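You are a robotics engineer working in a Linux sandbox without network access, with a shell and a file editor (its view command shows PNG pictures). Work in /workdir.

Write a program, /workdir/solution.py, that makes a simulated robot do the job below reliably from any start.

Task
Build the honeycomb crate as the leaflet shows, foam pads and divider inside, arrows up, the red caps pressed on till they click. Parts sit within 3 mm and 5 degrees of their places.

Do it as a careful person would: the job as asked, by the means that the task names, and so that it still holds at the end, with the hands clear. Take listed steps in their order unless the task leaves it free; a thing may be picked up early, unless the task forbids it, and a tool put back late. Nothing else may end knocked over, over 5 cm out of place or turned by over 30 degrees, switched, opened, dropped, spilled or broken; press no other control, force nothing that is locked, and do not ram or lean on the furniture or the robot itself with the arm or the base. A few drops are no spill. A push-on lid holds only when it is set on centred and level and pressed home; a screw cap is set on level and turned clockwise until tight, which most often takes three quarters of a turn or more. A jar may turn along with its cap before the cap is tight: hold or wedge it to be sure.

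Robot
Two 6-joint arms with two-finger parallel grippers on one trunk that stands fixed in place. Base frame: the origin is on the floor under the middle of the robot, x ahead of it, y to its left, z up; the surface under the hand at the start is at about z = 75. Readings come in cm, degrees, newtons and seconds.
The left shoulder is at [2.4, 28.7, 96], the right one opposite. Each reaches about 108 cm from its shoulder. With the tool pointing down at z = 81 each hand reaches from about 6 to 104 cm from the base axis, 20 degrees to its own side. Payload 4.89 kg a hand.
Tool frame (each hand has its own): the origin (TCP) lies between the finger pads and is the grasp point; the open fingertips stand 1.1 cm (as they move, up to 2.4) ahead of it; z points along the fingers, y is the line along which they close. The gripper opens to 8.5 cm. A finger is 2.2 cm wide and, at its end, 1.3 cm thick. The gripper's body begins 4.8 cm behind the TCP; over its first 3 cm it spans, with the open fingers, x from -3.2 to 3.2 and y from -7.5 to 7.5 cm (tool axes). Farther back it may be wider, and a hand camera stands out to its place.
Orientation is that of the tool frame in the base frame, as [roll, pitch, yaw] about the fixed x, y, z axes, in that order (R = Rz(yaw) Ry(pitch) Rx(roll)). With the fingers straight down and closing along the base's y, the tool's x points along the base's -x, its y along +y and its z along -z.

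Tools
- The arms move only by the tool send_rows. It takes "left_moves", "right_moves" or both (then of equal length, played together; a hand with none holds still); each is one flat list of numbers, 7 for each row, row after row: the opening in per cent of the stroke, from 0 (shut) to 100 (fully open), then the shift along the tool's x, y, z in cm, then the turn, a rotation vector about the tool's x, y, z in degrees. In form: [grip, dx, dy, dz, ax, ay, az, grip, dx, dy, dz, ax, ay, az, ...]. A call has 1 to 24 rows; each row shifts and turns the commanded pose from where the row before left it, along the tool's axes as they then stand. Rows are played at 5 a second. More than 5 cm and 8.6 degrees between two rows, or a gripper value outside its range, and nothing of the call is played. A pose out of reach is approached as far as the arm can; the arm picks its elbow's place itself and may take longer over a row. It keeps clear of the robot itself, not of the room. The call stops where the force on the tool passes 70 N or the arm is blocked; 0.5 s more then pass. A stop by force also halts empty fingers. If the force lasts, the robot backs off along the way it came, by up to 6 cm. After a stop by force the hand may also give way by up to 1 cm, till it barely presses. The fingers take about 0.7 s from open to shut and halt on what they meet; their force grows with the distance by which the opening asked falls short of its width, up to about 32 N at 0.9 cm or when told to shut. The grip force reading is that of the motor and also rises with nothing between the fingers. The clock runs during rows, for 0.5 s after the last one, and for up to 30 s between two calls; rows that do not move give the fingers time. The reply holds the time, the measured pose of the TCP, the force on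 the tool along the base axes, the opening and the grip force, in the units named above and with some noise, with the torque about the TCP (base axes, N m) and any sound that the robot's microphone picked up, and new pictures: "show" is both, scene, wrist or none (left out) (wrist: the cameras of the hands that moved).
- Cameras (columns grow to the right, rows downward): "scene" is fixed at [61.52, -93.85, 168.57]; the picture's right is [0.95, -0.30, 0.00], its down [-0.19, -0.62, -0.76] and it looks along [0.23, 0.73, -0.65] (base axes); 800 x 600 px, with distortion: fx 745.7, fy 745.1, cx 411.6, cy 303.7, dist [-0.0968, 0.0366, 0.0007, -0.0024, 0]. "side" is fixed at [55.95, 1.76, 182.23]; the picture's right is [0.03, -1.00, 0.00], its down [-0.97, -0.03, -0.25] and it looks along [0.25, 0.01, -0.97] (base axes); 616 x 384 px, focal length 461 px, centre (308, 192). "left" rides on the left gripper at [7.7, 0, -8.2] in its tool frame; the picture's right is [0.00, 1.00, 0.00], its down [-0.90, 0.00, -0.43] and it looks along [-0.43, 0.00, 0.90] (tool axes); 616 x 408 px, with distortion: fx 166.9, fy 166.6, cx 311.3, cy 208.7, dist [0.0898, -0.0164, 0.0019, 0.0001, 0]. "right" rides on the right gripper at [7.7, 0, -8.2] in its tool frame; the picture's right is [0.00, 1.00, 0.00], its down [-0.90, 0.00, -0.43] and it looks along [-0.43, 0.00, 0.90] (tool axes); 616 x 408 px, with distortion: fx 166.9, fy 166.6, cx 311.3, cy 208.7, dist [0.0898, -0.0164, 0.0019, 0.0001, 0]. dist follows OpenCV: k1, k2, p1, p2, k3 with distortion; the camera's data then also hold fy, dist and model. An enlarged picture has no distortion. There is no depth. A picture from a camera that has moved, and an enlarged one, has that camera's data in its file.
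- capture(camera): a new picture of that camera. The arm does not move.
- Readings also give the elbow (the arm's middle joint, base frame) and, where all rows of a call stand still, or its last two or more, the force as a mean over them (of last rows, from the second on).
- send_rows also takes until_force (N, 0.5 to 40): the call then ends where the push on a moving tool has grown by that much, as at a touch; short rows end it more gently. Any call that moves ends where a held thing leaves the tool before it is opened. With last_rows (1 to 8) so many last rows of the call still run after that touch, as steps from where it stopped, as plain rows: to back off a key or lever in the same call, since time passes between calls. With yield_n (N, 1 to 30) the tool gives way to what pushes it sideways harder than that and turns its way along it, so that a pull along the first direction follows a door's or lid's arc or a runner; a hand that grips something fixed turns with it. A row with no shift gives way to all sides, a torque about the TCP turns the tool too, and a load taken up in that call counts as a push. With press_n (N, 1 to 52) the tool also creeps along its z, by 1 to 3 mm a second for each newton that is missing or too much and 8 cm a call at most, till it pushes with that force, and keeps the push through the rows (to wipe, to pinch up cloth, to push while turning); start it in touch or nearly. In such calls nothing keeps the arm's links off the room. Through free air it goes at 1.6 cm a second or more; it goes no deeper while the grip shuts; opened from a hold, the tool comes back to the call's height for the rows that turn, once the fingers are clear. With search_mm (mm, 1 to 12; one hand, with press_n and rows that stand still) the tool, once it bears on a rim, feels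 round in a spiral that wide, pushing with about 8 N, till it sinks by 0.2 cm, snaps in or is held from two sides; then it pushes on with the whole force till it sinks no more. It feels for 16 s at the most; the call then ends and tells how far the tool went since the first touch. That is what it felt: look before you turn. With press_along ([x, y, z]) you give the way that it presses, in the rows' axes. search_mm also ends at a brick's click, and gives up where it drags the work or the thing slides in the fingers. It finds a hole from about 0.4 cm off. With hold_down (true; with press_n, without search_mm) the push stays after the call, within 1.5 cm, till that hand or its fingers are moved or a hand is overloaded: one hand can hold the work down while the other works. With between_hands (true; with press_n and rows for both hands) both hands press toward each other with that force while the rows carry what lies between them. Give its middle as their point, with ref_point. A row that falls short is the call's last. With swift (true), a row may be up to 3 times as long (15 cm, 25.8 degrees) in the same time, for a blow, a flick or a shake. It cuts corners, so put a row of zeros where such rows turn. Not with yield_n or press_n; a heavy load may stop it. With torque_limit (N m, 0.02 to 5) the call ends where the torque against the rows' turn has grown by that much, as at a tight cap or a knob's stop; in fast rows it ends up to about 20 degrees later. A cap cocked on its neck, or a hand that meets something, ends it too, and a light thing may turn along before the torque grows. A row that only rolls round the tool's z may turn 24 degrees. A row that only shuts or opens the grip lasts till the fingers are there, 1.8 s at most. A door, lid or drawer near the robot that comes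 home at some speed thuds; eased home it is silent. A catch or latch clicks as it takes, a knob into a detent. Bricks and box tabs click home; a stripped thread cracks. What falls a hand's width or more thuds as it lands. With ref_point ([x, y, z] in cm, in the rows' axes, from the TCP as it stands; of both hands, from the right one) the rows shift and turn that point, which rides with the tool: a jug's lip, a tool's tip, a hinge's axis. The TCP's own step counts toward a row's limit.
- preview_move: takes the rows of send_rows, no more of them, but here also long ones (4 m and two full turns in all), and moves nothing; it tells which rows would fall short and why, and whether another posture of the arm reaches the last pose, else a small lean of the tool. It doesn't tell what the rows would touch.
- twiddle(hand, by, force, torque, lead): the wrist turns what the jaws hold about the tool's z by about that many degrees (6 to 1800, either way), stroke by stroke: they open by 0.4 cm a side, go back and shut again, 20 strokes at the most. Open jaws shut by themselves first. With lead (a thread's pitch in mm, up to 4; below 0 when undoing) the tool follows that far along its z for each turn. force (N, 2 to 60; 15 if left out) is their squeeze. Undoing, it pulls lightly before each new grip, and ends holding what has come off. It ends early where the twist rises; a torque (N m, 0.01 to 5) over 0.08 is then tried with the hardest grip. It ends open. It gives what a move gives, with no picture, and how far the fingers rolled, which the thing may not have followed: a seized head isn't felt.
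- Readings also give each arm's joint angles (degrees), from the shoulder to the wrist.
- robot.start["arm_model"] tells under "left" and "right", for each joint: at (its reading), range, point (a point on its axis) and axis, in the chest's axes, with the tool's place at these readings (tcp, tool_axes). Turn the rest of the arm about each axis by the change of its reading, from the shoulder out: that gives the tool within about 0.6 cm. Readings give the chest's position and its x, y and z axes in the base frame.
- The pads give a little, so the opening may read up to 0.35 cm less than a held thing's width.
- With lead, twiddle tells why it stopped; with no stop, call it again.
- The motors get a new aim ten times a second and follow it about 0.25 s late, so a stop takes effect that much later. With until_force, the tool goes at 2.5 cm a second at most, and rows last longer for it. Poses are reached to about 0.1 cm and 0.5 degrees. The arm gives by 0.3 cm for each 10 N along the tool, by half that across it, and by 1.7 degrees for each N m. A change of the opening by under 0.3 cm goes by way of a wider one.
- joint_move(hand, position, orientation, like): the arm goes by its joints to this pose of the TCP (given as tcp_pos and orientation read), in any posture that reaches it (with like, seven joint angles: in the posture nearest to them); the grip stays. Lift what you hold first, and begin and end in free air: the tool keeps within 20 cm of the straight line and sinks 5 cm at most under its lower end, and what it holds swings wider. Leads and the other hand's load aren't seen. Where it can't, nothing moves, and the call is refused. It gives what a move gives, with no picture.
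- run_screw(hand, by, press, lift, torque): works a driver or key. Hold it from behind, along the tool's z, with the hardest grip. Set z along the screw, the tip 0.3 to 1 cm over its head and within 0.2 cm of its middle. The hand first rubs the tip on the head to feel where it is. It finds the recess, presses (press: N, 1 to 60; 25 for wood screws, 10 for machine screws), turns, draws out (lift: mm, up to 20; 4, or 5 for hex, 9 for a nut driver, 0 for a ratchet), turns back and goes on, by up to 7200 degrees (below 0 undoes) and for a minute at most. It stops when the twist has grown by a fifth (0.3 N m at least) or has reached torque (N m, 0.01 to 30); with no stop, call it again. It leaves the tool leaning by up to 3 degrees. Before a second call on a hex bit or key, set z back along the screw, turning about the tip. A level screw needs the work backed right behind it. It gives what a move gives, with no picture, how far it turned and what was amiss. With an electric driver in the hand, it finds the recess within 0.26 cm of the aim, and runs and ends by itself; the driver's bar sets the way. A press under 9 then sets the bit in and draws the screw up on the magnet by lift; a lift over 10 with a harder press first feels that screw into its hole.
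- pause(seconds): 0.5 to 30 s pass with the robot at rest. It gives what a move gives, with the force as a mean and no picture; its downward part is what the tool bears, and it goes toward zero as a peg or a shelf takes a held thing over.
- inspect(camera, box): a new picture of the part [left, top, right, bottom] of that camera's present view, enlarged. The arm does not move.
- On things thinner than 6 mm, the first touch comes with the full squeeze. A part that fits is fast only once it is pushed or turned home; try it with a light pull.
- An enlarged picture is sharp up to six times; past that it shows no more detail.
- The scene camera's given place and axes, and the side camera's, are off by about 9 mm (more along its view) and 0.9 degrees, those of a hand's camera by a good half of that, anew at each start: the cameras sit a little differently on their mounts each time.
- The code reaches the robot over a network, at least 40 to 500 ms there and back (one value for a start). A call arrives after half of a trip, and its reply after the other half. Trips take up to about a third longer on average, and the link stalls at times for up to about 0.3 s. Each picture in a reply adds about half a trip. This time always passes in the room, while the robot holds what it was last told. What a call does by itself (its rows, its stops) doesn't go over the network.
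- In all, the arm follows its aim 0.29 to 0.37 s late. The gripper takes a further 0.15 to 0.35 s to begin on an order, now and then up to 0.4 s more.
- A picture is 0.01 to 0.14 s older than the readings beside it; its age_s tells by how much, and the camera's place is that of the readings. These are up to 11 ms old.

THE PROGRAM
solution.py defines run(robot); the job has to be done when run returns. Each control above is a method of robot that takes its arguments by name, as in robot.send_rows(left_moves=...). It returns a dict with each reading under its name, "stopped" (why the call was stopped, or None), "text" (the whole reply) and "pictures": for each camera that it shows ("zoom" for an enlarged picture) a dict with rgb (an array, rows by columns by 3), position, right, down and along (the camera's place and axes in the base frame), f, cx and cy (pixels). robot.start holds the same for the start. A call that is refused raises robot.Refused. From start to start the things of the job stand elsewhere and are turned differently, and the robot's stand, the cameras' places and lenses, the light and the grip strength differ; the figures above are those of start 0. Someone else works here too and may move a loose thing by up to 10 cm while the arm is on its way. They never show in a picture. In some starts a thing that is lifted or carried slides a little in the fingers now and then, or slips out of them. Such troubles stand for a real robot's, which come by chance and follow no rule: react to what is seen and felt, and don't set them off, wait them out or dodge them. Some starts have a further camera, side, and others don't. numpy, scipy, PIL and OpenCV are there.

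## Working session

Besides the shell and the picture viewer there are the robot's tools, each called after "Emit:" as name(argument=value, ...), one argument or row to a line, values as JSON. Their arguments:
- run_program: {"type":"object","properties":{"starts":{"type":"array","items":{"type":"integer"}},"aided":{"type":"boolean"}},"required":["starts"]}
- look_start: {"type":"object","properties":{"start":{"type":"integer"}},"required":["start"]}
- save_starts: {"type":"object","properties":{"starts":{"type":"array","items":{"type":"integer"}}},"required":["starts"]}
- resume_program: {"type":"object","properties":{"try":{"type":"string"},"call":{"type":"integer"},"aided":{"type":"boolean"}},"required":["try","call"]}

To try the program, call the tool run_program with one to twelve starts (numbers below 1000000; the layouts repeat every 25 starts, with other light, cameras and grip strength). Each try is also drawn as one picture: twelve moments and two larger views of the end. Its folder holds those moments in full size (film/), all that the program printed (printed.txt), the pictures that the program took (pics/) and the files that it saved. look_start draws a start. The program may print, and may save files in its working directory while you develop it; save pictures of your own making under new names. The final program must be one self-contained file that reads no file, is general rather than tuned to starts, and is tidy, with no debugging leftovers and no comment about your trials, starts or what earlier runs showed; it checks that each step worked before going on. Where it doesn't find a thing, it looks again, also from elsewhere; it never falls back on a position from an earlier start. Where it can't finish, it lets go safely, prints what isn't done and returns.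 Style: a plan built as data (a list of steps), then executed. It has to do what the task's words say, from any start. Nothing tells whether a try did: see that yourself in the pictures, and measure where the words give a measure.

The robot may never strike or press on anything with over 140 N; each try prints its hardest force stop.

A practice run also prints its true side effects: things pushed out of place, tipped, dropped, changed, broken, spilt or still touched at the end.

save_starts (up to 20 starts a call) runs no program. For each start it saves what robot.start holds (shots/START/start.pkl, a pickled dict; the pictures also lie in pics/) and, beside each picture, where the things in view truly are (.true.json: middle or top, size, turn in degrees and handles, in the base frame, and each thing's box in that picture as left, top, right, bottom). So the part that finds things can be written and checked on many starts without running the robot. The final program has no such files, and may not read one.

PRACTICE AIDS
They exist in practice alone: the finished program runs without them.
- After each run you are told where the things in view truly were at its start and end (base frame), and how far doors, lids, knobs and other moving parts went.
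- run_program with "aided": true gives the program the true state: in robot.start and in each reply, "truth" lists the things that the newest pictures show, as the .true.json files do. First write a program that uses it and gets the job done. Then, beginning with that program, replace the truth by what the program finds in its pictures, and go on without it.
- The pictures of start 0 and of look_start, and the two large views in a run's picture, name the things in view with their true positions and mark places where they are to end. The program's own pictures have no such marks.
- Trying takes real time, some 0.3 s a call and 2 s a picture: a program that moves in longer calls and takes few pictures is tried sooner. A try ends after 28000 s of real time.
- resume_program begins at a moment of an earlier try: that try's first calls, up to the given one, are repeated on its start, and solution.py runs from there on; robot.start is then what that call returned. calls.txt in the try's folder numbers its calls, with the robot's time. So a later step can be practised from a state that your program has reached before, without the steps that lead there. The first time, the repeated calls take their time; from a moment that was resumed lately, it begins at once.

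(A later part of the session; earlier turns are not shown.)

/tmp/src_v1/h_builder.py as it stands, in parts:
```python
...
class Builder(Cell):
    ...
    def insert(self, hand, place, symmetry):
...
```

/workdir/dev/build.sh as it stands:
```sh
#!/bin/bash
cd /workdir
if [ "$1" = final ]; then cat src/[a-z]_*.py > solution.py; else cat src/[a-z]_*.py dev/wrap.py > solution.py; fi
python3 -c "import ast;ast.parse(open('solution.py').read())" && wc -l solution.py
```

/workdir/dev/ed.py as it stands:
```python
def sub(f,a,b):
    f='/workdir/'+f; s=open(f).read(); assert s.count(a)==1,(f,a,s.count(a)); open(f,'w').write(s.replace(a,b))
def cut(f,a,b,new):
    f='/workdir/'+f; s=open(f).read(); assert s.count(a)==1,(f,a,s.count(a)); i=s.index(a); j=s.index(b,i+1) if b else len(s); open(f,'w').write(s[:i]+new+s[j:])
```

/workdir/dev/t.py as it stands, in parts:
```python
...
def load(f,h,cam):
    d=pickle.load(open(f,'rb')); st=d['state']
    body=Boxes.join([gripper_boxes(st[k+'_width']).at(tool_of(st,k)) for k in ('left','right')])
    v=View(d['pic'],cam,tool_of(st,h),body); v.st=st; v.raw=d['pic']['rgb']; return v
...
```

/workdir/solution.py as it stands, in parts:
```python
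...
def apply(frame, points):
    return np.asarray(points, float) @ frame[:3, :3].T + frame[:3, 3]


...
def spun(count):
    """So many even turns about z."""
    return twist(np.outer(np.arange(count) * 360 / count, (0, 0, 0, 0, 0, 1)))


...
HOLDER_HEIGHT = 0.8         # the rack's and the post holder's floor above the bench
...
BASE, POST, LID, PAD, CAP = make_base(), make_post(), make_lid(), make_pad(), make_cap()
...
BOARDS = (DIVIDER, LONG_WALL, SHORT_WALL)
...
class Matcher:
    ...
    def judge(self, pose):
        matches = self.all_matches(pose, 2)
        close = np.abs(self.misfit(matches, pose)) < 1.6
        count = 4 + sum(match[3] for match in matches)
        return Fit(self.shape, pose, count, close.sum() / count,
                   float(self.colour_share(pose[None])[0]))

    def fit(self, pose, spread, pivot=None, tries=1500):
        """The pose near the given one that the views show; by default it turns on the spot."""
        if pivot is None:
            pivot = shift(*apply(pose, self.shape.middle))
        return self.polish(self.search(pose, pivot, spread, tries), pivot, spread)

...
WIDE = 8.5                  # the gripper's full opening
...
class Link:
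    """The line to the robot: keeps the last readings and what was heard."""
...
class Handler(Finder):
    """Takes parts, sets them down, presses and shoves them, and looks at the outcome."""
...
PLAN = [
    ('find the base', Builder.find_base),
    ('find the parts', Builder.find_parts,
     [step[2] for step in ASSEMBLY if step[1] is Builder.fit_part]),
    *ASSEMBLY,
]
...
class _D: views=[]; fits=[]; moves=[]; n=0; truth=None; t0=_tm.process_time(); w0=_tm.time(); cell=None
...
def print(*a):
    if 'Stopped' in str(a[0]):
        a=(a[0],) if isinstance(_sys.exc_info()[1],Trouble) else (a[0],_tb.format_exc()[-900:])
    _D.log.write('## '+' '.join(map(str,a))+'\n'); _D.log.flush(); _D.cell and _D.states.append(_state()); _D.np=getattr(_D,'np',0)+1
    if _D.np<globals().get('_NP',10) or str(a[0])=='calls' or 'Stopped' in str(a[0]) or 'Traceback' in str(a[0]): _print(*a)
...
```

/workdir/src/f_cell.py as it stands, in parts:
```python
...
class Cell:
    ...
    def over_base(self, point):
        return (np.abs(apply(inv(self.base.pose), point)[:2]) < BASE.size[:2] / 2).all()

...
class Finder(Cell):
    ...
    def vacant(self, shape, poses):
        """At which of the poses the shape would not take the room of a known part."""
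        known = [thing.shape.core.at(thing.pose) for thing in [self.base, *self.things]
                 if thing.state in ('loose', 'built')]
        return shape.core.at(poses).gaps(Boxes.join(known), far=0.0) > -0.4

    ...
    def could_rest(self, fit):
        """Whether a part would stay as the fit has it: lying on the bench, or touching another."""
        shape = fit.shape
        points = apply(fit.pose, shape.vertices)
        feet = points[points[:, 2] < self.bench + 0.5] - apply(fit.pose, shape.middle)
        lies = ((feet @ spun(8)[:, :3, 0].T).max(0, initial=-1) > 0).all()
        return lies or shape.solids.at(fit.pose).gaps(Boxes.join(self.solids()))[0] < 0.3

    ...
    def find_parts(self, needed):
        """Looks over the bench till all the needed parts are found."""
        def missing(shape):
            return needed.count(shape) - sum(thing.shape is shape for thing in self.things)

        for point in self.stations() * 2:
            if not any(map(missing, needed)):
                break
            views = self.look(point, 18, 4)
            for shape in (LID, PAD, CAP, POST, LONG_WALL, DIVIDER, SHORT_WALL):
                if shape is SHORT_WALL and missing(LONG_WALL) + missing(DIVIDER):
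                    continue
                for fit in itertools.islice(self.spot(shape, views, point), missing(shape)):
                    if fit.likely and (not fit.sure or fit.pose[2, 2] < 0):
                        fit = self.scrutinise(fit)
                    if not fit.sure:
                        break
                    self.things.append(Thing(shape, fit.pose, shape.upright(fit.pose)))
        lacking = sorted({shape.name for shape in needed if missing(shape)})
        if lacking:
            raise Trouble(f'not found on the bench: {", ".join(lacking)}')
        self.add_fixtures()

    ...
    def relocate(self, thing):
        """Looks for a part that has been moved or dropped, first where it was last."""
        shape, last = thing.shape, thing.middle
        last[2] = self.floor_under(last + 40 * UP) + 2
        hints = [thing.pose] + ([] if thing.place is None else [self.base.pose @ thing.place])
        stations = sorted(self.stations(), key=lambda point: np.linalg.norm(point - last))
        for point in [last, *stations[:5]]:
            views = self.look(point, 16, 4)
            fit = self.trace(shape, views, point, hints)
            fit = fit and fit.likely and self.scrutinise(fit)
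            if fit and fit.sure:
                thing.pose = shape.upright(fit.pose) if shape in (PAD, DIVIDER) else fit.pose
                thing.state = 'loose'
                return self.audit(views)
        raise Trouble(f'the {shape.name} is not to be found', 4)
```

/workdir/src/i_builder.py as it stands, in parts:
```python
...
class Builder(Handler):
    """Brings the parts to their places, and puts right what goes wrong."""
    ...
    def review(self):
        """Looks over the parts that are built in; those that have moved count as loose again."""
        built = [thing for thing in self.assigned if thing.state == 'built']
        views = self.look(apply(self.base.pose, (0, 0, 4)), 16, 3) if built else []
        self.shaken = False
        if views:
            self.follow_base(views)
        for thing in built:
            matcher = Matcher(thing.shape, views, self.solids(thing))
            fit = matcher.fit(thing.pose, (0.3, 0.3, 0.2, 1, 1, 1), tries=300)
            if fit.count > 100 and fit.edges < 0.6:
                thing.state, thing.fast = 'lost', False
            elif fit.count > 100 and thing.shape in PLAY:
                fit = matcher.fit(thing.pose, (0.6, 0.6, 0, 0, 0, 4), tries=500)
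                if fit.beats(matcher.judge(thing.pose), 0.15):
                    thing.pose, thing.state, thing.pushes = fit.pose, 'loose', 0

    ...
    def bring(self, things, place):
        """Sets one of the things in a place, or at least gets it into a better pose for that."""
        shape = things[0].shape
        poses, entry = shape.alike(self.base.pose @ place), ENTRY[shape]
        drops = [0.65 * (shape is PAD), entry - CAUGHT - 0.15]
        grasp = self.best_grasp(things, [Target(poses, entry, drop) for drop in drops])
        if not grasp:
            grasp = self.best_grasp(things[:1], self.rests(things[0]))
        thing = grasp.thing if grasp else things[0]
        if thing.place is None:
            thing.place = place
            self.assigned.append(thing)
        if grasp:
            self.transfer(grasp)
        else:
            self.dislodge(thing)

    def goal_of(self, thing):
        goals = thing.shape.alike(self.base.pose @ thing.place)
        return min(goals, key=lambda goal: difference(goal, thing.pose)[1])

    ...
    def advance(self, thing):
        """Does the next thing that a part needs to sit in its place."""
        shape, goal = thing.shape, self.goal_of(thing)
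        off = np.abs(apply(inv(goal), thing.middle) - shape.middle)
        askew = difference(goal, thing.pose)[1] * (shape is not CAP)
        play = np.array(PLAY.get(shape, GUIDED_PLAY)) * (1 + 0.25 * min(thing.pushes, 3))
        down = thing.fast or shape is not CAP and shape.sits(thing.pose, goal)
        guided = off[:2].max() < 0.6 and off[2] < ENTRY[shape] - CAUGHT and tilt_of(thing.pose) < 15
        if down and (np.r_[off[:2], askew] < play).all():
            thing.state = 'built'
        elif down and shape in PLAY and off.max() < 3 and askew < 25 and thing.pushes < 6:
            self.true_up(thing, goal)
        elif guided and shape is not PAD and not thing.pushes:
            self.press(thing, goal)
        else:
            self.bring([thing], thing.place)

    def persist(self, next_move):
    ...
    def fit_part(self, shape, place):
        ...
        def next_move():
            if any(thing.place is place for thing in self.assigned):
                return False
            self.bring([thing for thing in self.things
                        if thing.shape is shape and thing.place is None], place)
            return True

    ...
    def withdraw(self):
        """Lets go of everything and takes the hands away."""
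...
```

```bash
cd /workdir; for d in runs/0{19,2?}_start*; do [ -f $d/log.txt ] || continue; awk -v d=$(basename $d) '/^[0-9]+ t=/{pp=p; p=$0; n=$1} /^## the .* slipped/{match(p,/rows=[0-9]+ [0-9]*/); r=substr(p,RSTART,RLENGTH); match(p,/p=\[[^]]*\]/); a=substr(p,RSTART,RLENGTH); match(pp,/p=\[[^]]*\]/); b=substr(pp,RSTART,RLENGTH); match(p,/row [0-9]+/); s=RSTART?substr(p,RSTART,RLENGTH):""; print d,n,$3,$4,r,s,b,"->",a}' $d/log.txt; done; ls -d runs/0{19,2?}_start* | wc -l
```

```text
024_start8 73 pad slipped rows=14  row 13 p=[88.92, 30.42, 81.42] -> p=[82.26, 12.14, 90.05]
025_start27 178 cap slipped rows=5 6 row 1 p=[94.95, 29.17, 80.36] -> p=[94.91, 29.18, 80.32]
025_start27 524 cap slipped rows=24  row 15 p=[91.16, 41.48, 80.66] -> p=[82.7, 23.69, 96.89]
025_start29 332 long wall rows=17  row 8 p=[76.21, -24.39, 88.38] -> p=[76.09, -24.3, 103.23]
025_start30 155 cap slipped rows=16  row 16 p=[89.46, 1.42, 80.69] -> p=[89.78, 36.84, 81.72]
025_start30 284 post slipped rows=24  row 9 p=[90.52, -15.5, 87.44] -> p=[89.39, -14.57, 93.63]
025_start35 581 cap slipped rows=21  row 14 p=[93.81, 32.2, 80.77] -> p=[89.18, 17.69, 98.34]
026_start35 476 short wall rows=15  row 9 p=[66.46, -26.57, 88.29] -> p=[68.9, -18.55, 98.83]
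026_start40 87 pad slipped rows=6 20 row 6 p=[96.43, 29.04, 78.18] -> p=[96.45, 29.08, 81.22]
027_start43 191 cap slipped rows=6 20  p=[91.81, 0.68, 77.86] -> p=[91.78, 0.75, 80.81]
027_start47 758 cap slipped rows=15  row 15 p=[88.08, 27.08, 80.76] -> p=[67.98, 14.38, 99.6]
027_start48 94 pad slipped rows=7 10 row 2 p=[70.96, 4.12, 90.8] -> p=[70.95, 4.13, 90.77]
027_start48 169 cap slipped rows=6 20  p=[91.25, 9.33, 77.68] -> p=[91.21, 9.34, 80.61]
027_start48 300 post slipped rows=15  row 15 p=[90.4, -20.6, 87.52] -> p=[71.79, -8.65, 97.39]
38
```

```bash
cd /workdir; cp -r src src_027; cat > /tmp/e4.py <<'E'
exec(open('/workdir/dev/ed.py').read())
sub('src/f_cell.py','''        feet = points[points[:, 2] < self.bench + 0.5] - apply(fit.pose, shape.middle)
        lies = ((feet @ spun(8)[:, :3, 0].T).max(0, initial=-1) > 0).all()
''','''        floor = min(points[:, 2].min(), self.bench + HOLDER_HEIGHT)
        feet = points[points[:, 2] < max(floor, self.bench) + 0.4] - apply(fit.pose, shape.middle)
        lies = ((feet @ spun(8)[:, :3, 0].T).max(0, initial=-1) > 0).all()
''')
sub('src/f_cell.py','''                    if not fit.sure:
                        break
''','''                    if not (fit.sure and self.vacant(shape, fit.pose)[0]):
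                        break
''')
sub('src/f_cell.py','''            if fit and fit.sure:
                thing.pose =''','''            if fit and fit.sure and self.vacant(shape, fit.pose)[0]:
                thing.pose =''')
sub('src/i_builder.py','''        built = [thing for thing in self.assigned if thing.state == 'built']
        views =''','''        built = [thing for thing in self.assigned if thing.state == 'built']
        if any(thing.shape is LID for thing in built):
            built = [thing for thing in built if thing.shape in (LID, CAP)]
        views =''')
sub('src/i_builder.py','''            if fit.count > 100 and fit.edges < 0.6:
''','''            if fit.count > 100 and max(fit.edges, matcher.judge(thing.pose).edges) < 0.6:
''')
sub('src/i_builder.py','''        if thing.place is None:
            thing.place = place
            self.assigned.append(thing)
''','''        if thing.place is None:
            for other in things:
                other.place = None
            thing.place = place
            self.assigned = [other for other in self.assigned if other not in things] + [thing]
''')
sub('src/i_builder.py','''            self.bring([thing], thing.place)
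''','''            self.bring([thing] + self.spares(shape) * (not self.over_base(thing.middle)), thing.place)
''')
sub('src/i_builder.py','''            self.bring([thing for thing in self.things
                        if thing.shape is shape and thing.place is None], place)
''','''            self.bring(self.spares(shape), place)
''')
sub('src/i_builder.py','''    def goal_of(self, thing):''','''    def spares(self, shape):
        return [thing for thing in self.things if thing.shape is shape and thing.place is None]

    def goal_of(self, thing):''')
E
python3 /tmp/e4.py
cat > dev/drop.py <<'E'

# ---- practice harness: lets go of a carried part at a random moment
_WALL=3000; _NP=6
_DROP=globals().get('_DROP',{'long wall':0.5,'short wall':0.5,'divider':0.5,'post':0.1,'lid':0.4})
_H=dict(done=set(),rng=None,plan=None)
_pick0=Handler.pick; _play0=Link.play
def _pick(self,grasp):
    if _H['rng'] is None: _H['rng']=np.random.default_rng(int(abs(self.link.robot.start['left_tcp_pos'][0]*1000+self.link.robot.start['right_tcp_pos'][1]*77777))+globals().get('_SEED',0))
    _H['plan']=None; r=_H['rng']
    if id(grasp.thing) not in _H['done']:
        _H['done'].add(id(grasp.thing))
        if r.uniform()<_DROP.get(grasp.thing.shape.name,0): _H['plan']=r.uniform(0.1,1.05)
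    _pick0(self,grasp)
def _play(self,side,rows,**guards):
    hand=[h for h in _D.cell.hands if h.side==side][0]
    if hand.load and _H['plan'] and len(rows)>4 and not guards:
        k=min(len(rows),int(_H['plan']*len(rows))); _H['plan']=None; g=100*(hand.load.width+1.2)/WIDE
        rows=[list(r) for r in rows[:min(k+4,22)]]+[[0,0,0,0,0,0,0]]*1
        for r in rows[max(0,k-1):-1]: r[0]=g
        rows.insert(-1,[g,0,0,0,0,0,0])
        s=_play0(self,side,rows); _play0(self,side,[[g,0,0,0,0,0,0]]*4); _play0(self,side,[[0,0,0,0,0,0,0]])
        _D.log.write(f'## DROP {hand.load.thing.shape.name} row {k}\n'); return 'left the'
    return _play0(self,side,rows,**guards)
Handler.pick=_pick; Link.play=_play
def _script(robot):
    b=Builder(robot); out=[]
    for title,action,*args in PLAN:
        try: action(b,*args)
        except Trouble as t:
            print(f'Stopped: {t}')
            bad=[x for x in b.assigned if x.state!='built']
            if not bad or any(x.shape not in (*BOARDS,CAP) for x in bad) or any(h.load for h in b.hands): break
            for x in bad:
                b.assigned.remove(x); x.state='built' if x.state=='loose' else 'gone'
    b.withdraw()
E
dev/build.sh; cat dev/drop.py >> solution.py; python3 -c "import solution"
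```

```text
2262 solution.py
```

Emit:
run_program(
  starts=[49,50,51,52,53,54,55,56,57,58,59,60],
  aided=true,
)

```text
start 49: the program ran to its end; ended at 994 s after 452 calls; force stops 0; side effects: none; picture: runs/028_start49/film.png
truly, at the start (base frame, cm): corner post middle [90.5, -16.0, 82.1], turned -90.0 degrees; corner post middle [90.5, -20.0, 82.1], turned 0.0 degrees; corner post middle [89.5, -25.0, 82.1], turned 90.0 degrees; corner post middle [89.5, -31.0, 82.1], turned 180.0 degrees; short wall middle [66.4, -24.5, 80.8], turned -90.0 degrees; short wall middle [69.7, -24.5, 80.8], turned -90.0 degrees; white divider middle [73.0, -24.5, 80.0], turned -90.0 degrees; long wall middle [76.3, -24.5, 80.8], turned -90.0 degrees; long wall middle [79.6, -24.5, 80.8], turned -90.0 degrees; foam pad middle [89.0, 31.0, 76.0], turned -90.0 degrees; foam pad middle [97.0, 36.3, 76.0], turned -80.0 degrees; crate lid middle [75.5, 36.1, 77.2], turned -92.0 degrees; corner cap middle [91.0, 17.6, 75.9], turned -4.0 degrees; corner cap middle [96.4, 0.5, 75.9], turned 0.0 degrees; corner cap middle [91.4, 12.1, 75.9], turned -23.0 degrees; corner cap middle [91.2, -0.1, 75.9], turned 22.0 degrees
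truly, at the end (base frame, cm): corner post middle [68.6, -6.1, 86.6], turned 1.0 degrees; corner post middle [68.5, 13.8, 86.6], turned -90.0 degrees; corner post middle [81.8, 13.9, 86.6], turned -180.0 degrees; corner post middle [86.8, -11.4, 76.3], turned -49.0 degrees; short wall middle [66.4, -24.5, 80.8], turned -90.0 degrees; short wall middle [69.7, -24.5, 80.8], turned -90.0 degrees; white divider middle [73.0, -24.5, 80.0], turned -90.0 degrees; long wall middle [76.3, -24.5, 80.8], turned -90.0 degrees; long wall middle [79.6, -24.5, 80.8], turned -90.0 degrees; foam pad middle [78.9, 4.0, 81.3], turned -90.0 degrees; foam pad middle [71.6, 4.0, 81.3], turned -90.0 degrees; crate lid middle [75.5, 36.1, 77.2], turned -92.0 degrees; corner cap middle [89.2, 29.0, 75.9], turned -19.0 degrees; corner cap middle [93.2, 40.9, 75.9], turned 55.0 degrees; corner cap middle [91.3, 34.9, 75.9], turned -34.0 degrees; corner cap middle [95.1, 26.0, 75.9], turned 12.0 degrees
  #204 right [78.02, -6.96, 98.38] [-0.1  0.1 -0.9]  ['heard: thud']
the post slipped out of the fingers; trying again
the post is not where it was; trying again
the post is not where it was; trying again
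the post is not where it was; trying again
Stopped: no hand can get at the post
calls 452 pictures 154 cpu 120 clock 993.5 wall 745 threads 2

start 50: the program ran to its end; ended at 2534 s after 1090 calls; force stops 0; side effects: none; picture: runs/028_start50/film.png
truly, at the start (base frame, cm): corner post middle [90.5, -16.0, 82.1], turned -90.0 degrees; corner post middle [90.5, -20.0, 82.1], turned 0.0 degrees; corner post middle [89.5, -25.0, 82.1], turned 90.0 degrees; corner post middle [89.5, -31.0, 82.1], turned 180.0 degrees; short wall middle [66.4, -24.5, 80.8], turned -90.0 degrees; short wall middle [69.7, -24.5, 80.8], turned -90.0 degrees; white divider middle [73.0, -24.5, 80.0], turned -90.0 degrees; long wall middle [76.3, -24.5, 80.8], turned -90.0 degrees; long wall middle [79.6, -24.5, 80.8], turned -90.0 degrees; foam pad middle [89.0, 31.0, 76.0], turned -90.0 degrees; foam pad middle [97.9, 31.8, 76.0], turned -91.0 degrees; crate lid middle [75.2, 37.7, 77.2], turned -89.0 degrees; corner cap middle [91.2, 17.8, 75.9], turned -25.0 degrees; corner cap middle [91.8, 8.1, 75.9], turned -12.0 degrees; corner cap middle [91.0, 1.1, 75.9], turned 27.0 degrees; corner cap middle [93.0, -4.8, 75.9], turned 6.0 degrees
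truly, at the end (base frame, cm): corner post middle [81.8, -5.9, 86.6], turned 90.0 degrees; corner post middle [68.5, -5.9, 86.6], turned 1.0 degrees; corner post middle [81.8, 14.1, 86.6], turned -180.0 degrees; corner post middle [68.5, 14.1, 86.6], turned -89.0 degrees; short wall middle [66.4, -24.5, 80.8], turned -90.0 degrees; short wall middle [68.8, -24.5, 80.8], turned -90.0 degrees; white divider middle [74.9, 4.1, 84.6], turned -90.0 degrees; long wall middle [72.9, -24.6, 80.0], turned -90.0 degrees; long wall middle [83.3, 3.1, 82.3], turned -141.0 degrees; foam pad middle [78.9, 4.1, 81.3], turned -90.0 degrees; foam pad middle [71.4, 4.1, 81.3], turned -90.0 degrees; crate lid middle [75.1, 4.1, 92.5], turned -90.0 degrees; corner cap middle [82.3, 14.6, 92.7], turned -33.0 degrees; corner cap middle [67.9, 14.6, 92.7], turned -24.0 degrees; corner cap middle [67.9, -6.5, 92.7], turned 84.0 degrees; corner cap middle [82.3, -6.4, 92.7], turned 4.0 degrees
the divider slipped out of the fingers; trying again
the divider is not where it was; trying again
the long wall slipped out of the fingers; trying again
no hand can get at the long wall; trying again
no hand can get at the long wall; trying again
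Stopped: no hand can get at the long wall
Stopped: the long wall is not to be found
Stopped: the short wall is not to be found
Stopped: the fingers did not get hold of the short wall
calls 1090 pictures 381 cpu 363 clock 2533.6 wall 1729 threads 2

start 51: the program ran to its end; ended at 656 s after 307 calls; force stops 0; side effects: kd post3 on the floor; picture: runs/028_start51/film.png
truly, at the start (base frame, cm): corner post middle [90.5, -16.0, 82.1], turned -90.0 degrees; corner post middle [90.5, -20.0, 82.1], turned 0.0 degrees; corner post middle [89.5, -25.0, 82.1], turned 90.0 degrees; corner post middle [89.5, -31.0, 82.1], turned 180.0 degrees; short wall middle [66.4, -24.5, 80.8], turned -90.0 degrees; short wall middle [69.7, -24.5, 80.8], turned -90.0 degrees; white divider middle [73.0, -24.5, 80.0], turned -90.0 degrees; long wall middle [76.3, -24.5, 80.8], turned -90.0 degrees; long wall middle [79.6, -24.5, 80.8], turned -90.0 degrees; foam pad middle [86.3, 30.6, 76.0], turned -86.0 degrees; foam pad middle [95.5, 36.4, 76.0], turned -96.0 degrees; crate lid middle [71.5, 33.5, 77.2], turned -92.0 degrees; corner cap middle [89.2, 17.2, 75.9], turned 23.0 degrees; corner cap middle [92.6, 7.7, 75.9], turned -3.0 degrees; corner cap middle [95.2, 0.3, 75.9], turned 7.0 degrees; corner cap middle [91.9, -7.3, 75.9], turned -17.0 degrees
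truly, at the end (base frame, cm): corner post middle [90.5, -16.0, 82.1], turned -90.0 degrees; corner post middle [90.5, -20.0, 82.1], turned 0.0 degrees; corner post middle [89.5, -25.0, 82.1], turned 90.0 degrees; corner post middle [54.5, 50.1, 1.5], turned 113.0 degrees; short wall middle [66.4, -24.5, 80.8], turned -90.0 degrees; short wall middle [69.7, -24.5, 80.8], turned -90.0 degrees; white divider middle [73.0, -24.5, 80.0], turned -90.0 degrees; long wall middle [76.3, -24.5, 80.8], turned -90.0 degrees; long wall middle [79.6, -24.5, 80.8], turned -90.0 degrees; foam pad middle [78.9, 4.0, 81.3], turned -90.0 degrees; foam pad middle [71.6, 3.7, 81.3], turned -89.0 degrees; crate lid middle [71.5, 33.5, 77.2], turned -92.0 degrees; corner cap middle [86.1, 35.0, 75.9], turned 11.0 degrees; corner cap middle [85.2, 27.0, 75.9], turned -11.0 degrees; corner cap middle [90.1, 40.0, 75.9], turned 62.0 degrees; corner cap middle [92.2, 28.0, 75.9], turned -9.0 degrees
  #194 right [69.34, 11.32, 95.89] [-0.6 -0.9 -0.2]  ['heard: thud, thud, thud, thud']
  #195 right [69.34, 11.32, 95.89] [-0.1  0.6  0.1]  ['heard: thud']
the post slipped out of the fingers; trying again
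the post is not to be found; trying again
Stopped: the post is not to be found
calls 307 pictures 108 cpu 86 clock 655.8 wall 510 threads 2

start 52: the program ran to its end; ended at 839 s after 380 calls; force stops 0; side effects: none; picture: runs/028_start52/film.png
truly, at the start (base frame, cm): corner post middle [90.5, -16.0, 82.1], turned -90.0 degrees; corner post middle [90.5, -20.0, 82.1], turned 0.0 degrees; corner post middle [89.5, -25.0, 82.1], turned 90.0 degrees; corner post middle [89.5, -31.0, 82.1], turned 180.0 degrees; short wall middle [66.4, -24.5, 80.8], turned -90.0 degrees; short wall middle [69.7, -24.5, 80.8], turned -90.0 degrees; white divider middle [73.0, -24.5, 80.0], turned -90.0 degrees; long wall middle [76.3, -24.5, 80.8], turned -90.0 degrees; long wall middle [79.6, -24.5, 80.8], turned -90.0 degrees; foam pad middle [88.8, 35.3, 76.0], turned -92.0 degrees; foam pad middle [97.1, 30.4, 76.0], turned -87.0 degrees; crate lid middle [74.6, 37.6, 77.2], turned -87.0 degrees; corner cap middle [96.3, 13.4, 75.9], turned -24.0 degrees; corner cap middle [96.1, 2.3, 75.9], turned -12.0 degrees; corner cap middle [89.5, 3.1, 75.9], turned -7.0 degrees; corner cap middle [91.1, -8.4, 75.9], turned 17.0 degrees
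truly, at the end (base frame, cm): corner post middle [107.9, -23.3, 76.5], turned -54.0 degrees; corner post middle [68.6, -5.8, 86.6], turned 0.0 degrees; corner post middle [81.8, 14.0, 86.6], turned 180.0 degrees; corner post middle [68.6, 14.1, 86.6], turned -89.0 degrees; short wall middle [66.4, -24.5, 80.8], turned -90.0 degrees; short wall middle [69.7, -24.5, 80.8], turned -90.0 degrees; white divider middle [73.0, -24.5, 80.0], turned -90.0 degrees; long wall middle [76.3, -24.5, 80.8], turned -90.0 degrees; long wall middle [79.6, -24.5, 80.8], turned -90.0 degrees; foam pad middle [78.9, 4.0, 81.3], turned -90.0 degrees; foam pad middle [71.6, 4.0, 81.3], turned -90.0 degrees; crate lid middle [74.6, 37.6, 77.2], turned -87.0 degrees; corner cap middle [89.2, 36.9, 75.9], turned -7.0 degrees; corner cap middle [91.3, 42.9, 75.9], turned 71.0 degrees; corner cap middle [89.1, 27.0, 75.9], turned -12.0 degrees; corner cap middle [94.1, 30.9, 75.9], turned 24.0 degrees
  #208 right [89.04, -10.05, 99.92] [ 0.6 -1.  -0.4] stopped in row 16 (right hand): the held thing left the tool; the comm ['heard: thud']
the post slipped out of the fingers; trying again
the post is not where it was; trying again
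the post is not where it was; trying again
the post is not where it was; trying again
Stopped: no hand can get at the post
calls 380 pictures 120 cpu 82 clock 838.6 wall 630 threads 2

start 53: the program ran to its end; ended at 1062 s after 564 calls; force stops 0; side effects: none; picture: runs/028_start53/film.png
truly, at the start (base frame, cm): corner post middle [90.5, -16.0, 82.1], turned -90.0 degrees; corner post middle [90.5, -20.0, 82.1], turned 0.0 degrees; corner post middle [89.5, -25.0, 82.1], turned 90.0 degrees; corner post middle [89.5, -31.0, 82.1], turned 180.0 degrees; short wall middle [66.4, -24.5, 80.8], turned -90.0 degrees; short wall middle [69.7, -24.5, 80.8], turned -90.0 degrees; white divider middle [73.0, -24.5, 80.0], turned -90.0 degrees; long wall middle [76.3, -24.5, 80.8], turned -90.0 degrees; long wall middle [79.6, -24.5, 80.8], turned -90.0 degrees; foam pad middle [87.2, 35.3, 76.0], turned -78.0 degrees; foam pad middle [97.1, 36.6, 76.0], turned -93.0 degrees; crate lid middle [72.3, 37.4, 77.2], turned -90.0 degrees; corner cap middle [90.4, 15.6, 75.9], turned -29.0 degrees; corner cap middle [95.2, 7.3, 75.9], turned 7.0 degrees; corner cap middle [90.1, 8.5, 75.9], turned -20.0 degrees; corner cap middle [92.3, -1.1, 75.9], turned 2.0 degrees
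truly, at the end (base frame, cm): corner post middle [81.7, 14.0, 86.6], turned 179.0 degrees; corner post middle [68.4, -6.0, 86.6], turned 0.0 degrees; corner post middle [81.7, -5.9, 86.6], turned 90.0 degrees; corner post middle [68.4, 14.0, 86.6], turned -90.0 degrees; short wall middle [75.1, -6.5, 85.3], turned -180.0 degrees; short wall middle [75.1, 14.5, 85.3], turned 0.0 degrees; white divider middle [75.1, 4.1, 84.5], turned -90.0 degrees; long wall middle [67.9, 4.0, 85.3], turned -90.0 degrees; long wall middle [82.2, 4.0, 85.3], turned -90.0 degrees; foam pad middle [78.9, 3.9, 81.3], turned -90.0 degrees; foam pad middle [71.5, 4.1, 81.3], turned -90.0 degrees; crate lid middle [75.1, 4.0, 92.5], turned -90.0 degrees; corner cap middle [67.9, 14.5, 92.7], turned -38.0 degrees; corner cap middle [82.3, 14.5, 92.7], turned -9.0 degrees; corner cap middle [82.3, -6.5, 92.7], turned -27.0 degrees; corner cap middle [67.9, -6.5, 92.7], turned 13.0 degrees
the lid slipped out of the fingers; trying again
calls 564 pictures 149 cpu 99 clock 1062.2 wall 837 threads 2

start 54: the program ran to its end; ended at 1711 s after 730 calls; force stops 0; side effects: none; picture: runs/028_start54/film.png
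truly, at the start (base frame, cm): corner post middle [90.5, -16.0, 82.1], turned -90.0 degrees; corner post middle [90.5, -20.0, 82.1], turned 0.0 degrees; corner post middle [89.5, -25.0, 82.1], turned 90.0 degrees; corner post middle [89.5, -31.0, 82.1], turned 180.0 degrees; short wall middle [66.4, -24.5, 80.8], turned -90.0 degrees; short wall middle [69.7, -24.5, 80.8], turned -90.0 degrees; white divider middle [73.0, -24.5, 80.0], turned -90.0 degrees; long wall middle [76.3, -24.5, 80.8], turned -90.0 degrees; long wall middle [79.6, -24.5, 80.8], turned -90.0 degrees; foam pad middle [89.7, 31.7, 76.0], turned -89.0 degrees; foam pad middle [97.5, 35.0, 76.0], turned -85.0 degrees; crate lid middle [75.1, 38.0, 77.2], turned -93.0 degrees; corner cap middle [96.1, 3.9, 75.9], turned 6.0 degrees; corner cap middle [91.1, 14.7, 75.9], turned -3.0 degrees; corner cap middle [90.2, 8.5, 75.9], turned -9.0 degrees; corner cap middle [89.6, -8.5, 75.9], turned -4.0 degrees
truly, at the end (base frame, cm): corner post middle [81.8, -5.9, 86.6], turned 90.0 degrees; corner post middle [68.4, -5.8, 86.6], turned 3.0 degrees; corner post middle [81.8, 14.0, 86.6], turned 180.0 degrees; corner post middle [68.5, 14.0, 86.6], turned -90.0 degrees; short wall middle [66.4, -24.5, 80.8], turned -90.0 degrees; short wall middle [68.8, -24.5, 80.8], turned -90.0 degrees; white divider middle [71.1, -19.5, 80.3], turned -90.0 degrees; long wall middle [67.9, 4.1, 85.3], turned -90.0 degrees; long wall middle [82.3, 4.0, 85.3], turned -90.0 degrees; foam pad middle [78.8, 4.1, 81.3], turned -90.0 degrees; foam pad middle [71.5, 4.0, 81.3], turned -90.0 degrees; crate lid middle [75.2, 4.0, 92.5], turned -90.0 degrees; corner cap middle [82.4, 14.5, 92.7], turned -7.0 degrees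; corner cap middle [67.9, 14.6, 92.7], turned -9.0 degrees; corner cap middle [67.9, -6.4, 92.7], turned 44.0 degrees; corner cap middle [82.3, -6.5, 92.7], turned -21.0 degrees
  #302 right [74.25, -7.24, 98.37] [-0.2 -0.1  0.4]  ['heard: thud']
the divider slipped out of the fingers; trying again
the divider is not to be found; trying again
Stopped: the divider is not to be found
the long wall slipped out of the fingers; trying again
Stopped: no hand can get at the short wall
Stopped: no hand can get at the short wall
calls 730 pictures 225 cpu 251 clock 1711.0 wall 1264 threads 2

start 55: the program ran to its end; ended at 2431 s after 1045 calls; force stops 0; side effects: none; picture: runs/028_start55/film.png
truly, at the start (base frame, cm): corner post middle [90.5, -16.0, 82.1], turned -90.0 degrees; corner post middle [90.5, -20.0, 82.1], turned 0.0 degrees; corner post middle [89.5, -25.0, 82.1], turned 90.0 degrees; corner post middle [89.5, -31.0, 82.1], turned 180.0 degrees; short wall middle [66.4, -24.5, 80.8], turned -90.0 degrees; short wall middle [69.7, -24.5, 80.8], turned -90.0 degrees; white divider middle [73.0, -24.5, 80.0], turned -90.0 degrees; long wall middle [76.3, -24.5, 80.8], turned -90.0 degrees; long wall middle [79.6, -24.5, 80.8], turned -90.0 degrees; foam pad middle [88.9, 31.3, 76.0], turned -94.0 degrees; foam pad middle [100.7, 31.1, 76.0], turned -71.0 degrees; crate lid middle [73.5, 36.2, 77.2], turned -83.0 degrees; corner cap middle [92.2, 18.6, 75.9], turned 16.0 degrees; corner cap middle [93.2, 10.5, 75.9], turned 16.0 degrees; corner cap middle [89.7, 1.3, 75.9], turned 1.0 degrees; corner cap middle [92.7, -4.1, 75.9], turned 29.0 degrees
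truly, at the end (base frame, cm): corner post middle [81.9, 14.0, 86.6], turned 180.0 degrees; corner post middle [68.5, -5.9, 86.6], turned 0.0 degrees; corner post middle [81.8, -5.9, 86.6], turned 90.0 degrees; corner post middle [68.5, 14.1, 86.6], turned -90.0 degrees; short wall middle [66.4, -24.5, 80.8], turned -90.0 degrees; short wall middle [68.8, -24.5, 80.8], turned -90.0 degrees; white divider middle [71.2, -19.2, 80.3], turned -90.0 degrees; long wall middle [68.0, 4.1, 85.3], turned -90.0 degrees; long wall middle [82.4, 4.0, 85.3], turned -90.0 degrees; foam pad middle [78.9, 4.0, 81.3], turned -90.0 degrees; foam pad middle [71.4, 4.0, 81.3], turned -90.0 degrees; crate lid middle [75.2, 4.1, 92.5], turned -91.0 degrees; corner cap middle [68.0, 14.6, 92.7], turned 35.0 degrees; corner cap middle [82.4, 14.5, 92.7], turned 1.0 degrees; corner cap middle [82.3, -6.5, 92.7], turned -15.0 degrees; corner cap middle [68.0, -6.4, 92.7], turned 70.0 degrees
  #278 right [74.3, -7.37, 102.73] [ 0.  -0.6  1. ]  ['heard: thud']
the divider slipped out of the fingers; trying again
the divider is not to be found; trying again
Stopped: the divider is not to be found
the short wall is not where it was; trying again
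Stopped: the short wall is not to be found
Stopped: the fingers did not get hold of the short wall
calls 1045 pictures 338 cpu 289 clock 2430.5 wall 1580 threads 2

start 56: the program ran to its end; ended at 2226 s after 1056 calls; force stops 0; side effects: none; picture: runs/028_start56/film.png
truly, at the start (base frame, cm): corner post middle [90.5, -16.0, 82.1], turned -90.0 degrees; corner post middle [90.5, -20.0, 82.1], turned 0.0 degrees; corner post middle [89.5, -25.0, 82.1], turned 90.0 degrees; corner post middle [89.5, -31.0, 82.1], turned 180.0 degrees; short wall middle [66.4, -24.5, 80.8], turned -90.0 degrees; short wall middle [69.7, -24.5, 80.8], turned -90.0 degrees; white divider middle [73.0, -24.5, 80.0], turned -90.0 degrees; long wall middle [76.3, -24.5, 80.8], turned -90.0 degrees; long wall middle [79.6, -24.5, 80.8], turned -90.0 degrees; foam pad middle [90.6, 33.1, 76.0], turned -90.0 degrees; foam pad middle [97.0, 31.0, 76.0], turned -90.0 degrees; crate lid middle [74.3, 33.0, 77.2], turned -86.0 degrees; corner cap middle [90.1, 17.0, 75.9], turned -24.0 degrees; corner cap middle [94.0, 11.4, 75.9], turned 7.0 degrees; corner cap middle [92.6, 5.8, 75.9], turned 11.0 degrees; corner cap middle [93.5, -1.3, 75.9], turned -28.0 degrees
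truly, at the end (base frame, cm): corner post middle [81.8, 13.9, 86.6], turned -180.0 degrees; corner post middle [68.4, -6.0, 86.6], turned 0.0 degrees; corner post middle [81.7, -6.0, 86.6], turned 90.0 degrees; corner post middle [68.5, 13.9, 86.6], turned -90.0 degrees; short wall middle [75.1, -6.5, 85.3], turned 0.0 degrees; short wall middle [75.1, 4.2, 89.3], turned -70.0 degrees; white divider middle [75.1, 4.0, 84.5], turned -90.0 degrees; long wall middle [67.9, 4.0, 85.3], turned -90.0 degrees; long wall middle [82.3, 3.9, 85.3], turned -90.0 degrees; foam pad middle [78.8, 4.0, 81.3], turned 90.0 degrees; foam pad middle [71.5, 4.0, 81.3], turned -90.0 degrees; crate lid middle [75.2, 4.0, 92.5], turned -90.0 degrees; corner cap middle [67.9, 14.5, 92.7], turned -32.0 degrees; corner cap middle [82.3, 14.5, 92.7], turned -9.0 degrees; corner cap middle [82.3, -6.5, 92.7], turned -11.0 degrees; corner cap middle [67.9, -6.5, 92.7], turned -33.0 degrees
the cap is not where it was; trying again
the divider is not where it was; trying again
the long wall slipped out of the fingers; trying again
  #396 right [76.44, -24.43, 106.14] [ 1.  -0.2 -0.7]  ['heard: thud']
the long wall slipped out of the fingers; trying again
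Stopped: no hand can get at the short wall
calls 1056 pictures 301 cpu 192 clock 2226.4 wall 1506 threads 2

start 57: the program ran to its end; ended at 1685 s after 747 calls; force stops 0; side effects: none; picture: runs/028_start57/film.png
truly, at the start (base frame, cm): corner post middle [90.5, -16.0, 82.1], turned -90.0 degrees; corner post middle [90.5, -20.0, 82.1], turned 0.0 degrees; corner post middle [89.5, -25.0, 82.1], turned 90.0 degrees; corner post middle [89.5, -31.0, 82.1], turned 180.0 degrees; short wall middle [66.4, -24.5, 80.8], turned -90.0 degrees; short wall middle [69.7, -24.5, 80.8], turned -90.0 degrees; white divider middle [73.0, -24.5, 80.0], turned -90.0 degrees; long wall middle [76.3, -24.5, 80.8], turned -90.0 degrees; long wall middle [79.6, -24.5, 80.8], turned -90.0 degrees; foam pad middle [90.1, 32.3, 76.0], turned -93.0 degrees; foam pad middle [97.0, 31.0, 76.0], turned -90.0 degrees; crate lid middle [72.6, 36.0, 77.2], turned -83.0 degrees; corner cap middle [89.5, 17.5, 75.9], turned -2.0 degrees; corner cap middle [94.8, 8.5, 75.9], turned -32.0 degrees; corner cap middle [95.7, 2.6, 75.9], turned 2.0 degrees; corner cap middle [94.4, -4.5, 75.9], turned 21.0 degrees
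truly, at the end (base frame, cm): corner post middle [81.9, -5.9, 86.6], turned 90.0 degrees; corner post middle [68.6, -6.0, 86.6], turned 0.0 degrees; corner post middle [81.8, 14.0, 86.6], turned -180.0 degrees; corner post middle [68.6, 13.9, 86.6], turned -90.0 degrees; short wall middle [66.4, -24.5, 80.8], turned -90.0 degrees; short wall middle [69.7, -24.5, 80.8], turned -90.0 degrees; white divider middle [76.1, -13.2, 83.3], turned -93.0 degrees; long wall middle [77.3, -24.5, 80.8], turned -90.0 degrees; long wall middle [79.6, -24.5, 80.8], turned -90.0 degrees; foam pad middle [79.0, 4.0, 81.3], turned -89.0 degrees; foam pad middle [71.7, 4.2, 81.3], turned -89.0 degrees; crate lid middle [72.6, 36.0, 77.2], turned -83.0 degrees; corner cap middle [87.1, 35.9, 75.9], turned -15.0 degrees; corner cap middle [88.1, 29.0, 75.9], turned -41.0 degrees; corner cap middle [89.2, 41.9, 75.9], turned 56.0 degrees; corner cap middle [93.1, 33.9, 75.9], turned 58.0 degrees
the divider slipped out of the fingers; trying again
no hand can get at the divider; trying again
the long wall is not to be found; trying again
Stopped: the long wall is not to be found
the long wall is not to be found; trying again
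Stopped: the long wall is not to be found
calls 747 pictures 258 cpu 240 clock 1685.4 wall 1222 threads 2

start 58: the program ran to its end; ended at 1332 s after 603 calls; force stops 0; side effects: none; picture: runs/028_start58/film.png
truly, at the start (base frame, cm): corner post middle [90.5, -16.0, 82.1], turned -90.0 degrees; corner post middle [90.5, -20.0, 82.1], turned 0.0 degrees; corner post middle [89.5, -25.0, 82.1], turned 90.0 degrees; corner post middle [89.5, -31.0, 82.1], turned 180.0 degrees; short wall middle [66.4, -24.5, 80.8], turned -90.0 degrees; short wall middle [69.7, -24.5, 80.8], turned -90.0 degrees; white divider middle [73.0, -24.5, 80.0], turned -90.0 degrees; long wall middle [76.3, -24.5, 80.8], turned -90.0 degrees; long wall middle [79.6, -24.5, 80.8], turned -90.0 degrees; foam pad middle [88.8, 30.4, 76.0], turned -92.0 degrees; foam pad middle [99.1, 31.7, 76.0], turned -74.0 degrees; crate lid middle [72.7, 36.7, 77.2], turned -83.0 degrees; corner cap middle [89.7, 12.7, 75.9], turned 6.0 degrees; corner cap middle [94.6, 10.5, 75.9], turned -14.0 degrees; corner cap middle [92.4, 1.3, 75.9], turned -16.0 degrees; corner cap middle [89.6, -5.9, 75.9], turned 0.0 degrees
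truly, at the end (base frame, cm): corner post middle [81.7, -6.1, 86.6], turned 90.0 degrees; corner post middle [68.4, -6.0, 86.6], turned 0.0 degrees; corner post middle [81.7, 13.9, 86.6], turned 180.0 degrees; corner post middle [68.4, 13.8, 86.6], turned -90.0 degrees; short wall middle [74.5, -19.6, 77.5], turned -96.0 degrees; short wall middle [75.1, 14.4, 85.3], turned 0.0 degrees; white divider middle [75.1, 3.9, 84.5], turned -90.0 degrees; long wall middle [67.9, 3.9, 85.3], turned -90.0 degrees; long wall middle [82.3, 3.9, 85.3], turned -90.0 degrees; foam pad middle [78.8, 3.8, 81.3], turned -90.0 degrees; foam pad middle [71.4, 3.9, 81.3], turned -90.0 degrees; crate lid middle [75.1, 4.0, 92.5], turned -90.0 degrees; corner cap middle [67.9, 14.4, 92.7], turned 0.0 degrees; corner cap middle [82.3, 14.4, 92.7], turned -28.0 degrees; corner cap middle [82.3, -6.6, 92.7], turned -49.0 degrees; corner cap middle [67.9, -6.6, 92.7], turned 15.0 degrees
  #424 right [71.37, -14.86, 100.97] [-1.   1.2 -0.4]  ['heard: thud']
the short wall slipped out of the fingers; trying again
no hand can get at the short wall; trying again
no hand can get at the short wall; trying again
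no hand can get at the short wall; trying again
Stopped: no hand can get at the short wall
calls 603 pictures 155 cpu 109 clock 1331.3 wall 939 threads 2

start 59: the program ran to its end; ended at 75 s after 32 calls; force stops 0; side effects: none; picture: runs/028_start59/film.png
truly, at the start (base frame, cm): corner post middle [90.5, -16.0, 82.1], turned -90.0 degrees; corner post middle [90.5, -20.0, 82.1], turned 0.0 degrees; corner post middle [89.5, -25.0, 82.1], turned 90.0 degrees; corner post middle [89.5, -31.0, 82.1], turned 180.0 degrees; short wall middle [66.4, -24.5, 80.8], turned -90.0 degrees; short wall middle [69.7, -24.5, 80.8], turned -90.0 degrees; white divider middle [73.0, -24.5, 80.0], turned -90.0 degrees; long wall middle [76.3, -24.5, 80.8], turned -90.0 degrees; long wall middle [79.6, -24.5, 80.8], turned -90.0 degrees; foam pad middle [87.8, 31.2, 76.0], turned -98.0 degrees; foam pad middle [96.5, 29.1, 76.0], turned -96.0 degrees; crate lid middle [73.0, 36.2, 77.2], turned -92.0 degrees; corner cap middle [92.8, 12.0, 75.9], turned 15.0 degrees; corner cap middle [90.0, 6.0, 75.9], turned -1.0 degrees; corner cap middle [95.5, 0.8, 75.9], turned 18.0 degrees; corner cap middle [96.6, -4.6, 75.9], turned 11.0 degrees
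truly, at the end (base frame, cm): corner post middle [90.5, -16.0, 82.1], turned -90.0 degrees; corner post middle [90.5, -20.0, 82.1], turned 0.0 degrees; corner post middle [89.5, -25.0, 82.1], turned 90.0 degrees; corner post middle [89.5, -31.0, 82.1], turned 180.0 degrees; short wall middle [66.4, -24.5, 80.8], turned -90.0 degrees; short wall middle [69.7, -24.5, 80.8], turned -90.0 degrees; white divider middle [73.0, -24.5, 80.0], turned -90.0 degrees; long wall middle [76.3, -24.5, 80.8], turned -90.0 degrees; long wall middle [79.6, -24.5, 80.8], turned -90.0 degrees; foam pad middle [87.8, 31.2, 76.0], turned -98.0 degrees; foam pad middle [96.5, 29.1, 76.0], turned -96.0 degrees; crate lid middle [73.0, 36.2, 77.2], turned -92.0 degrees; corner cap middle [92.8, 12.0, 75.9], turned 15.0 degrees; corner cap middle [90.0, 6.0, 75.9], turned -1.0 degrees; corner cap middle [95.5, 0.8, 75.9], turned 18.0 degrees; corner cap middle [96.6, -4.6, 75.9], turned 11.0 degrees
Stopped: the two cameras do not agree on where the base is
calls 32 pictures 14 cpu 5 clock 74.4 wall 53 threads 2

start 60: the program ran to its end; ended at 1364 s after 679 calls; force stops 0; side effects: none; picture: runs/028_start60/film.png
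truly, at the start (base frame, cm): corner post middle [90.5, -16.0, 82.1], turned -90.0 degrees; corner post middle [90.5, -20.0, 82.1], turned 0.0 degrees; corner post middle [89.5, -25.0, 82.1], turned 90.0 degrees; corner post middle [89.5, -31.0, 82.1], turned 180.0 degrees; short wall middle [66.4, -24.5, 80.8], turned -90.0 degrees; short wall middle [69.7, -24.5, 80.8], turned -90.0 degrees; white divider middle [73.0, -24.5, 80.0], turned -90.0 degrees; long wall middle [76.3, -24.5, 80.8], turned -90.0 degrees; long wall middle [79.6, -24.5, 80.8], turned -90.0 degrees; foam pad middle [88.7, 28.0, 76.0], turned -87.0 degrees; foam pad middle [97.0, 36.5, 76.0], turned -100.0 degrees; crate lid middle [73.5, 38.2, 77.2], turned -88.0 degrees; corner cap middle [92.2, 13.0, 75.9], turned -3.0 degrees; corner cap middle [95.6, 7.7, 75.9], turned -4.0 degrees; corner cap middle [91.6, 0.3, 75.9], turned -12.0 degrees; corner cap middle [97.9, -1.9, 75.9], turned -5.0 degrees
truly, at the end (base frame, cm): corner post middle [81.8, 14.0, 86.6], turned 180.0 degrees; corner post middle [68.4, -5.9, 86.6], turned 0.0 degrees; corner post middle [81.8, -5.9, 86.6], turned 90.0 degrees; corner post middle [68.5, 14.1, 86.6], turned -90.0 degrees; short wall middle [75.0, -6.5, 85.3], turned -180.0 degrees; short wall middle [75.1, 14.6, 85.3], turned 180.0 degrees; white divider middle [75.2, 4.2, 84.5], turned -90.0 degrees; long wall middle [67.9, 4.0, 85.3], turned -90.0 degrees; long wall middle [82.3, 4.0, 85.3], turned -90.0 degrees; foam pad middle [78.8, 4.0, 81.3], turned -90.0 degrees; foam pad middle [71.5, 4.1, 81.3], turned -90.0 degrees; crate lid middle [75.1, 4.0, 92.5], turned -90.0 degrees; corner cap middle [67.9, 14.6, 92.7], turned -10.0 degrees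; corner cap middle [82.3, 14.5, 92.7], turned -20.0 degrees; corner cap middle [82.3, -6.5, 92.7], turned -30.0 degrees; corner cap middle [67.9, -6.4, 92.7], turned -5.0 degrees
the long wall slipped out of the fingers; trying again
  #394 right [70.2, -3.76, 106.49] [1.2 0.3 0.6]  ['heard: thud']
the long wall slipped out of the fingers; trying again
the short wall slipped out of the fingers; trying again
calls 679 pictures 171 cpu 122 clock 1363.9 wall 1001 threads 2
```

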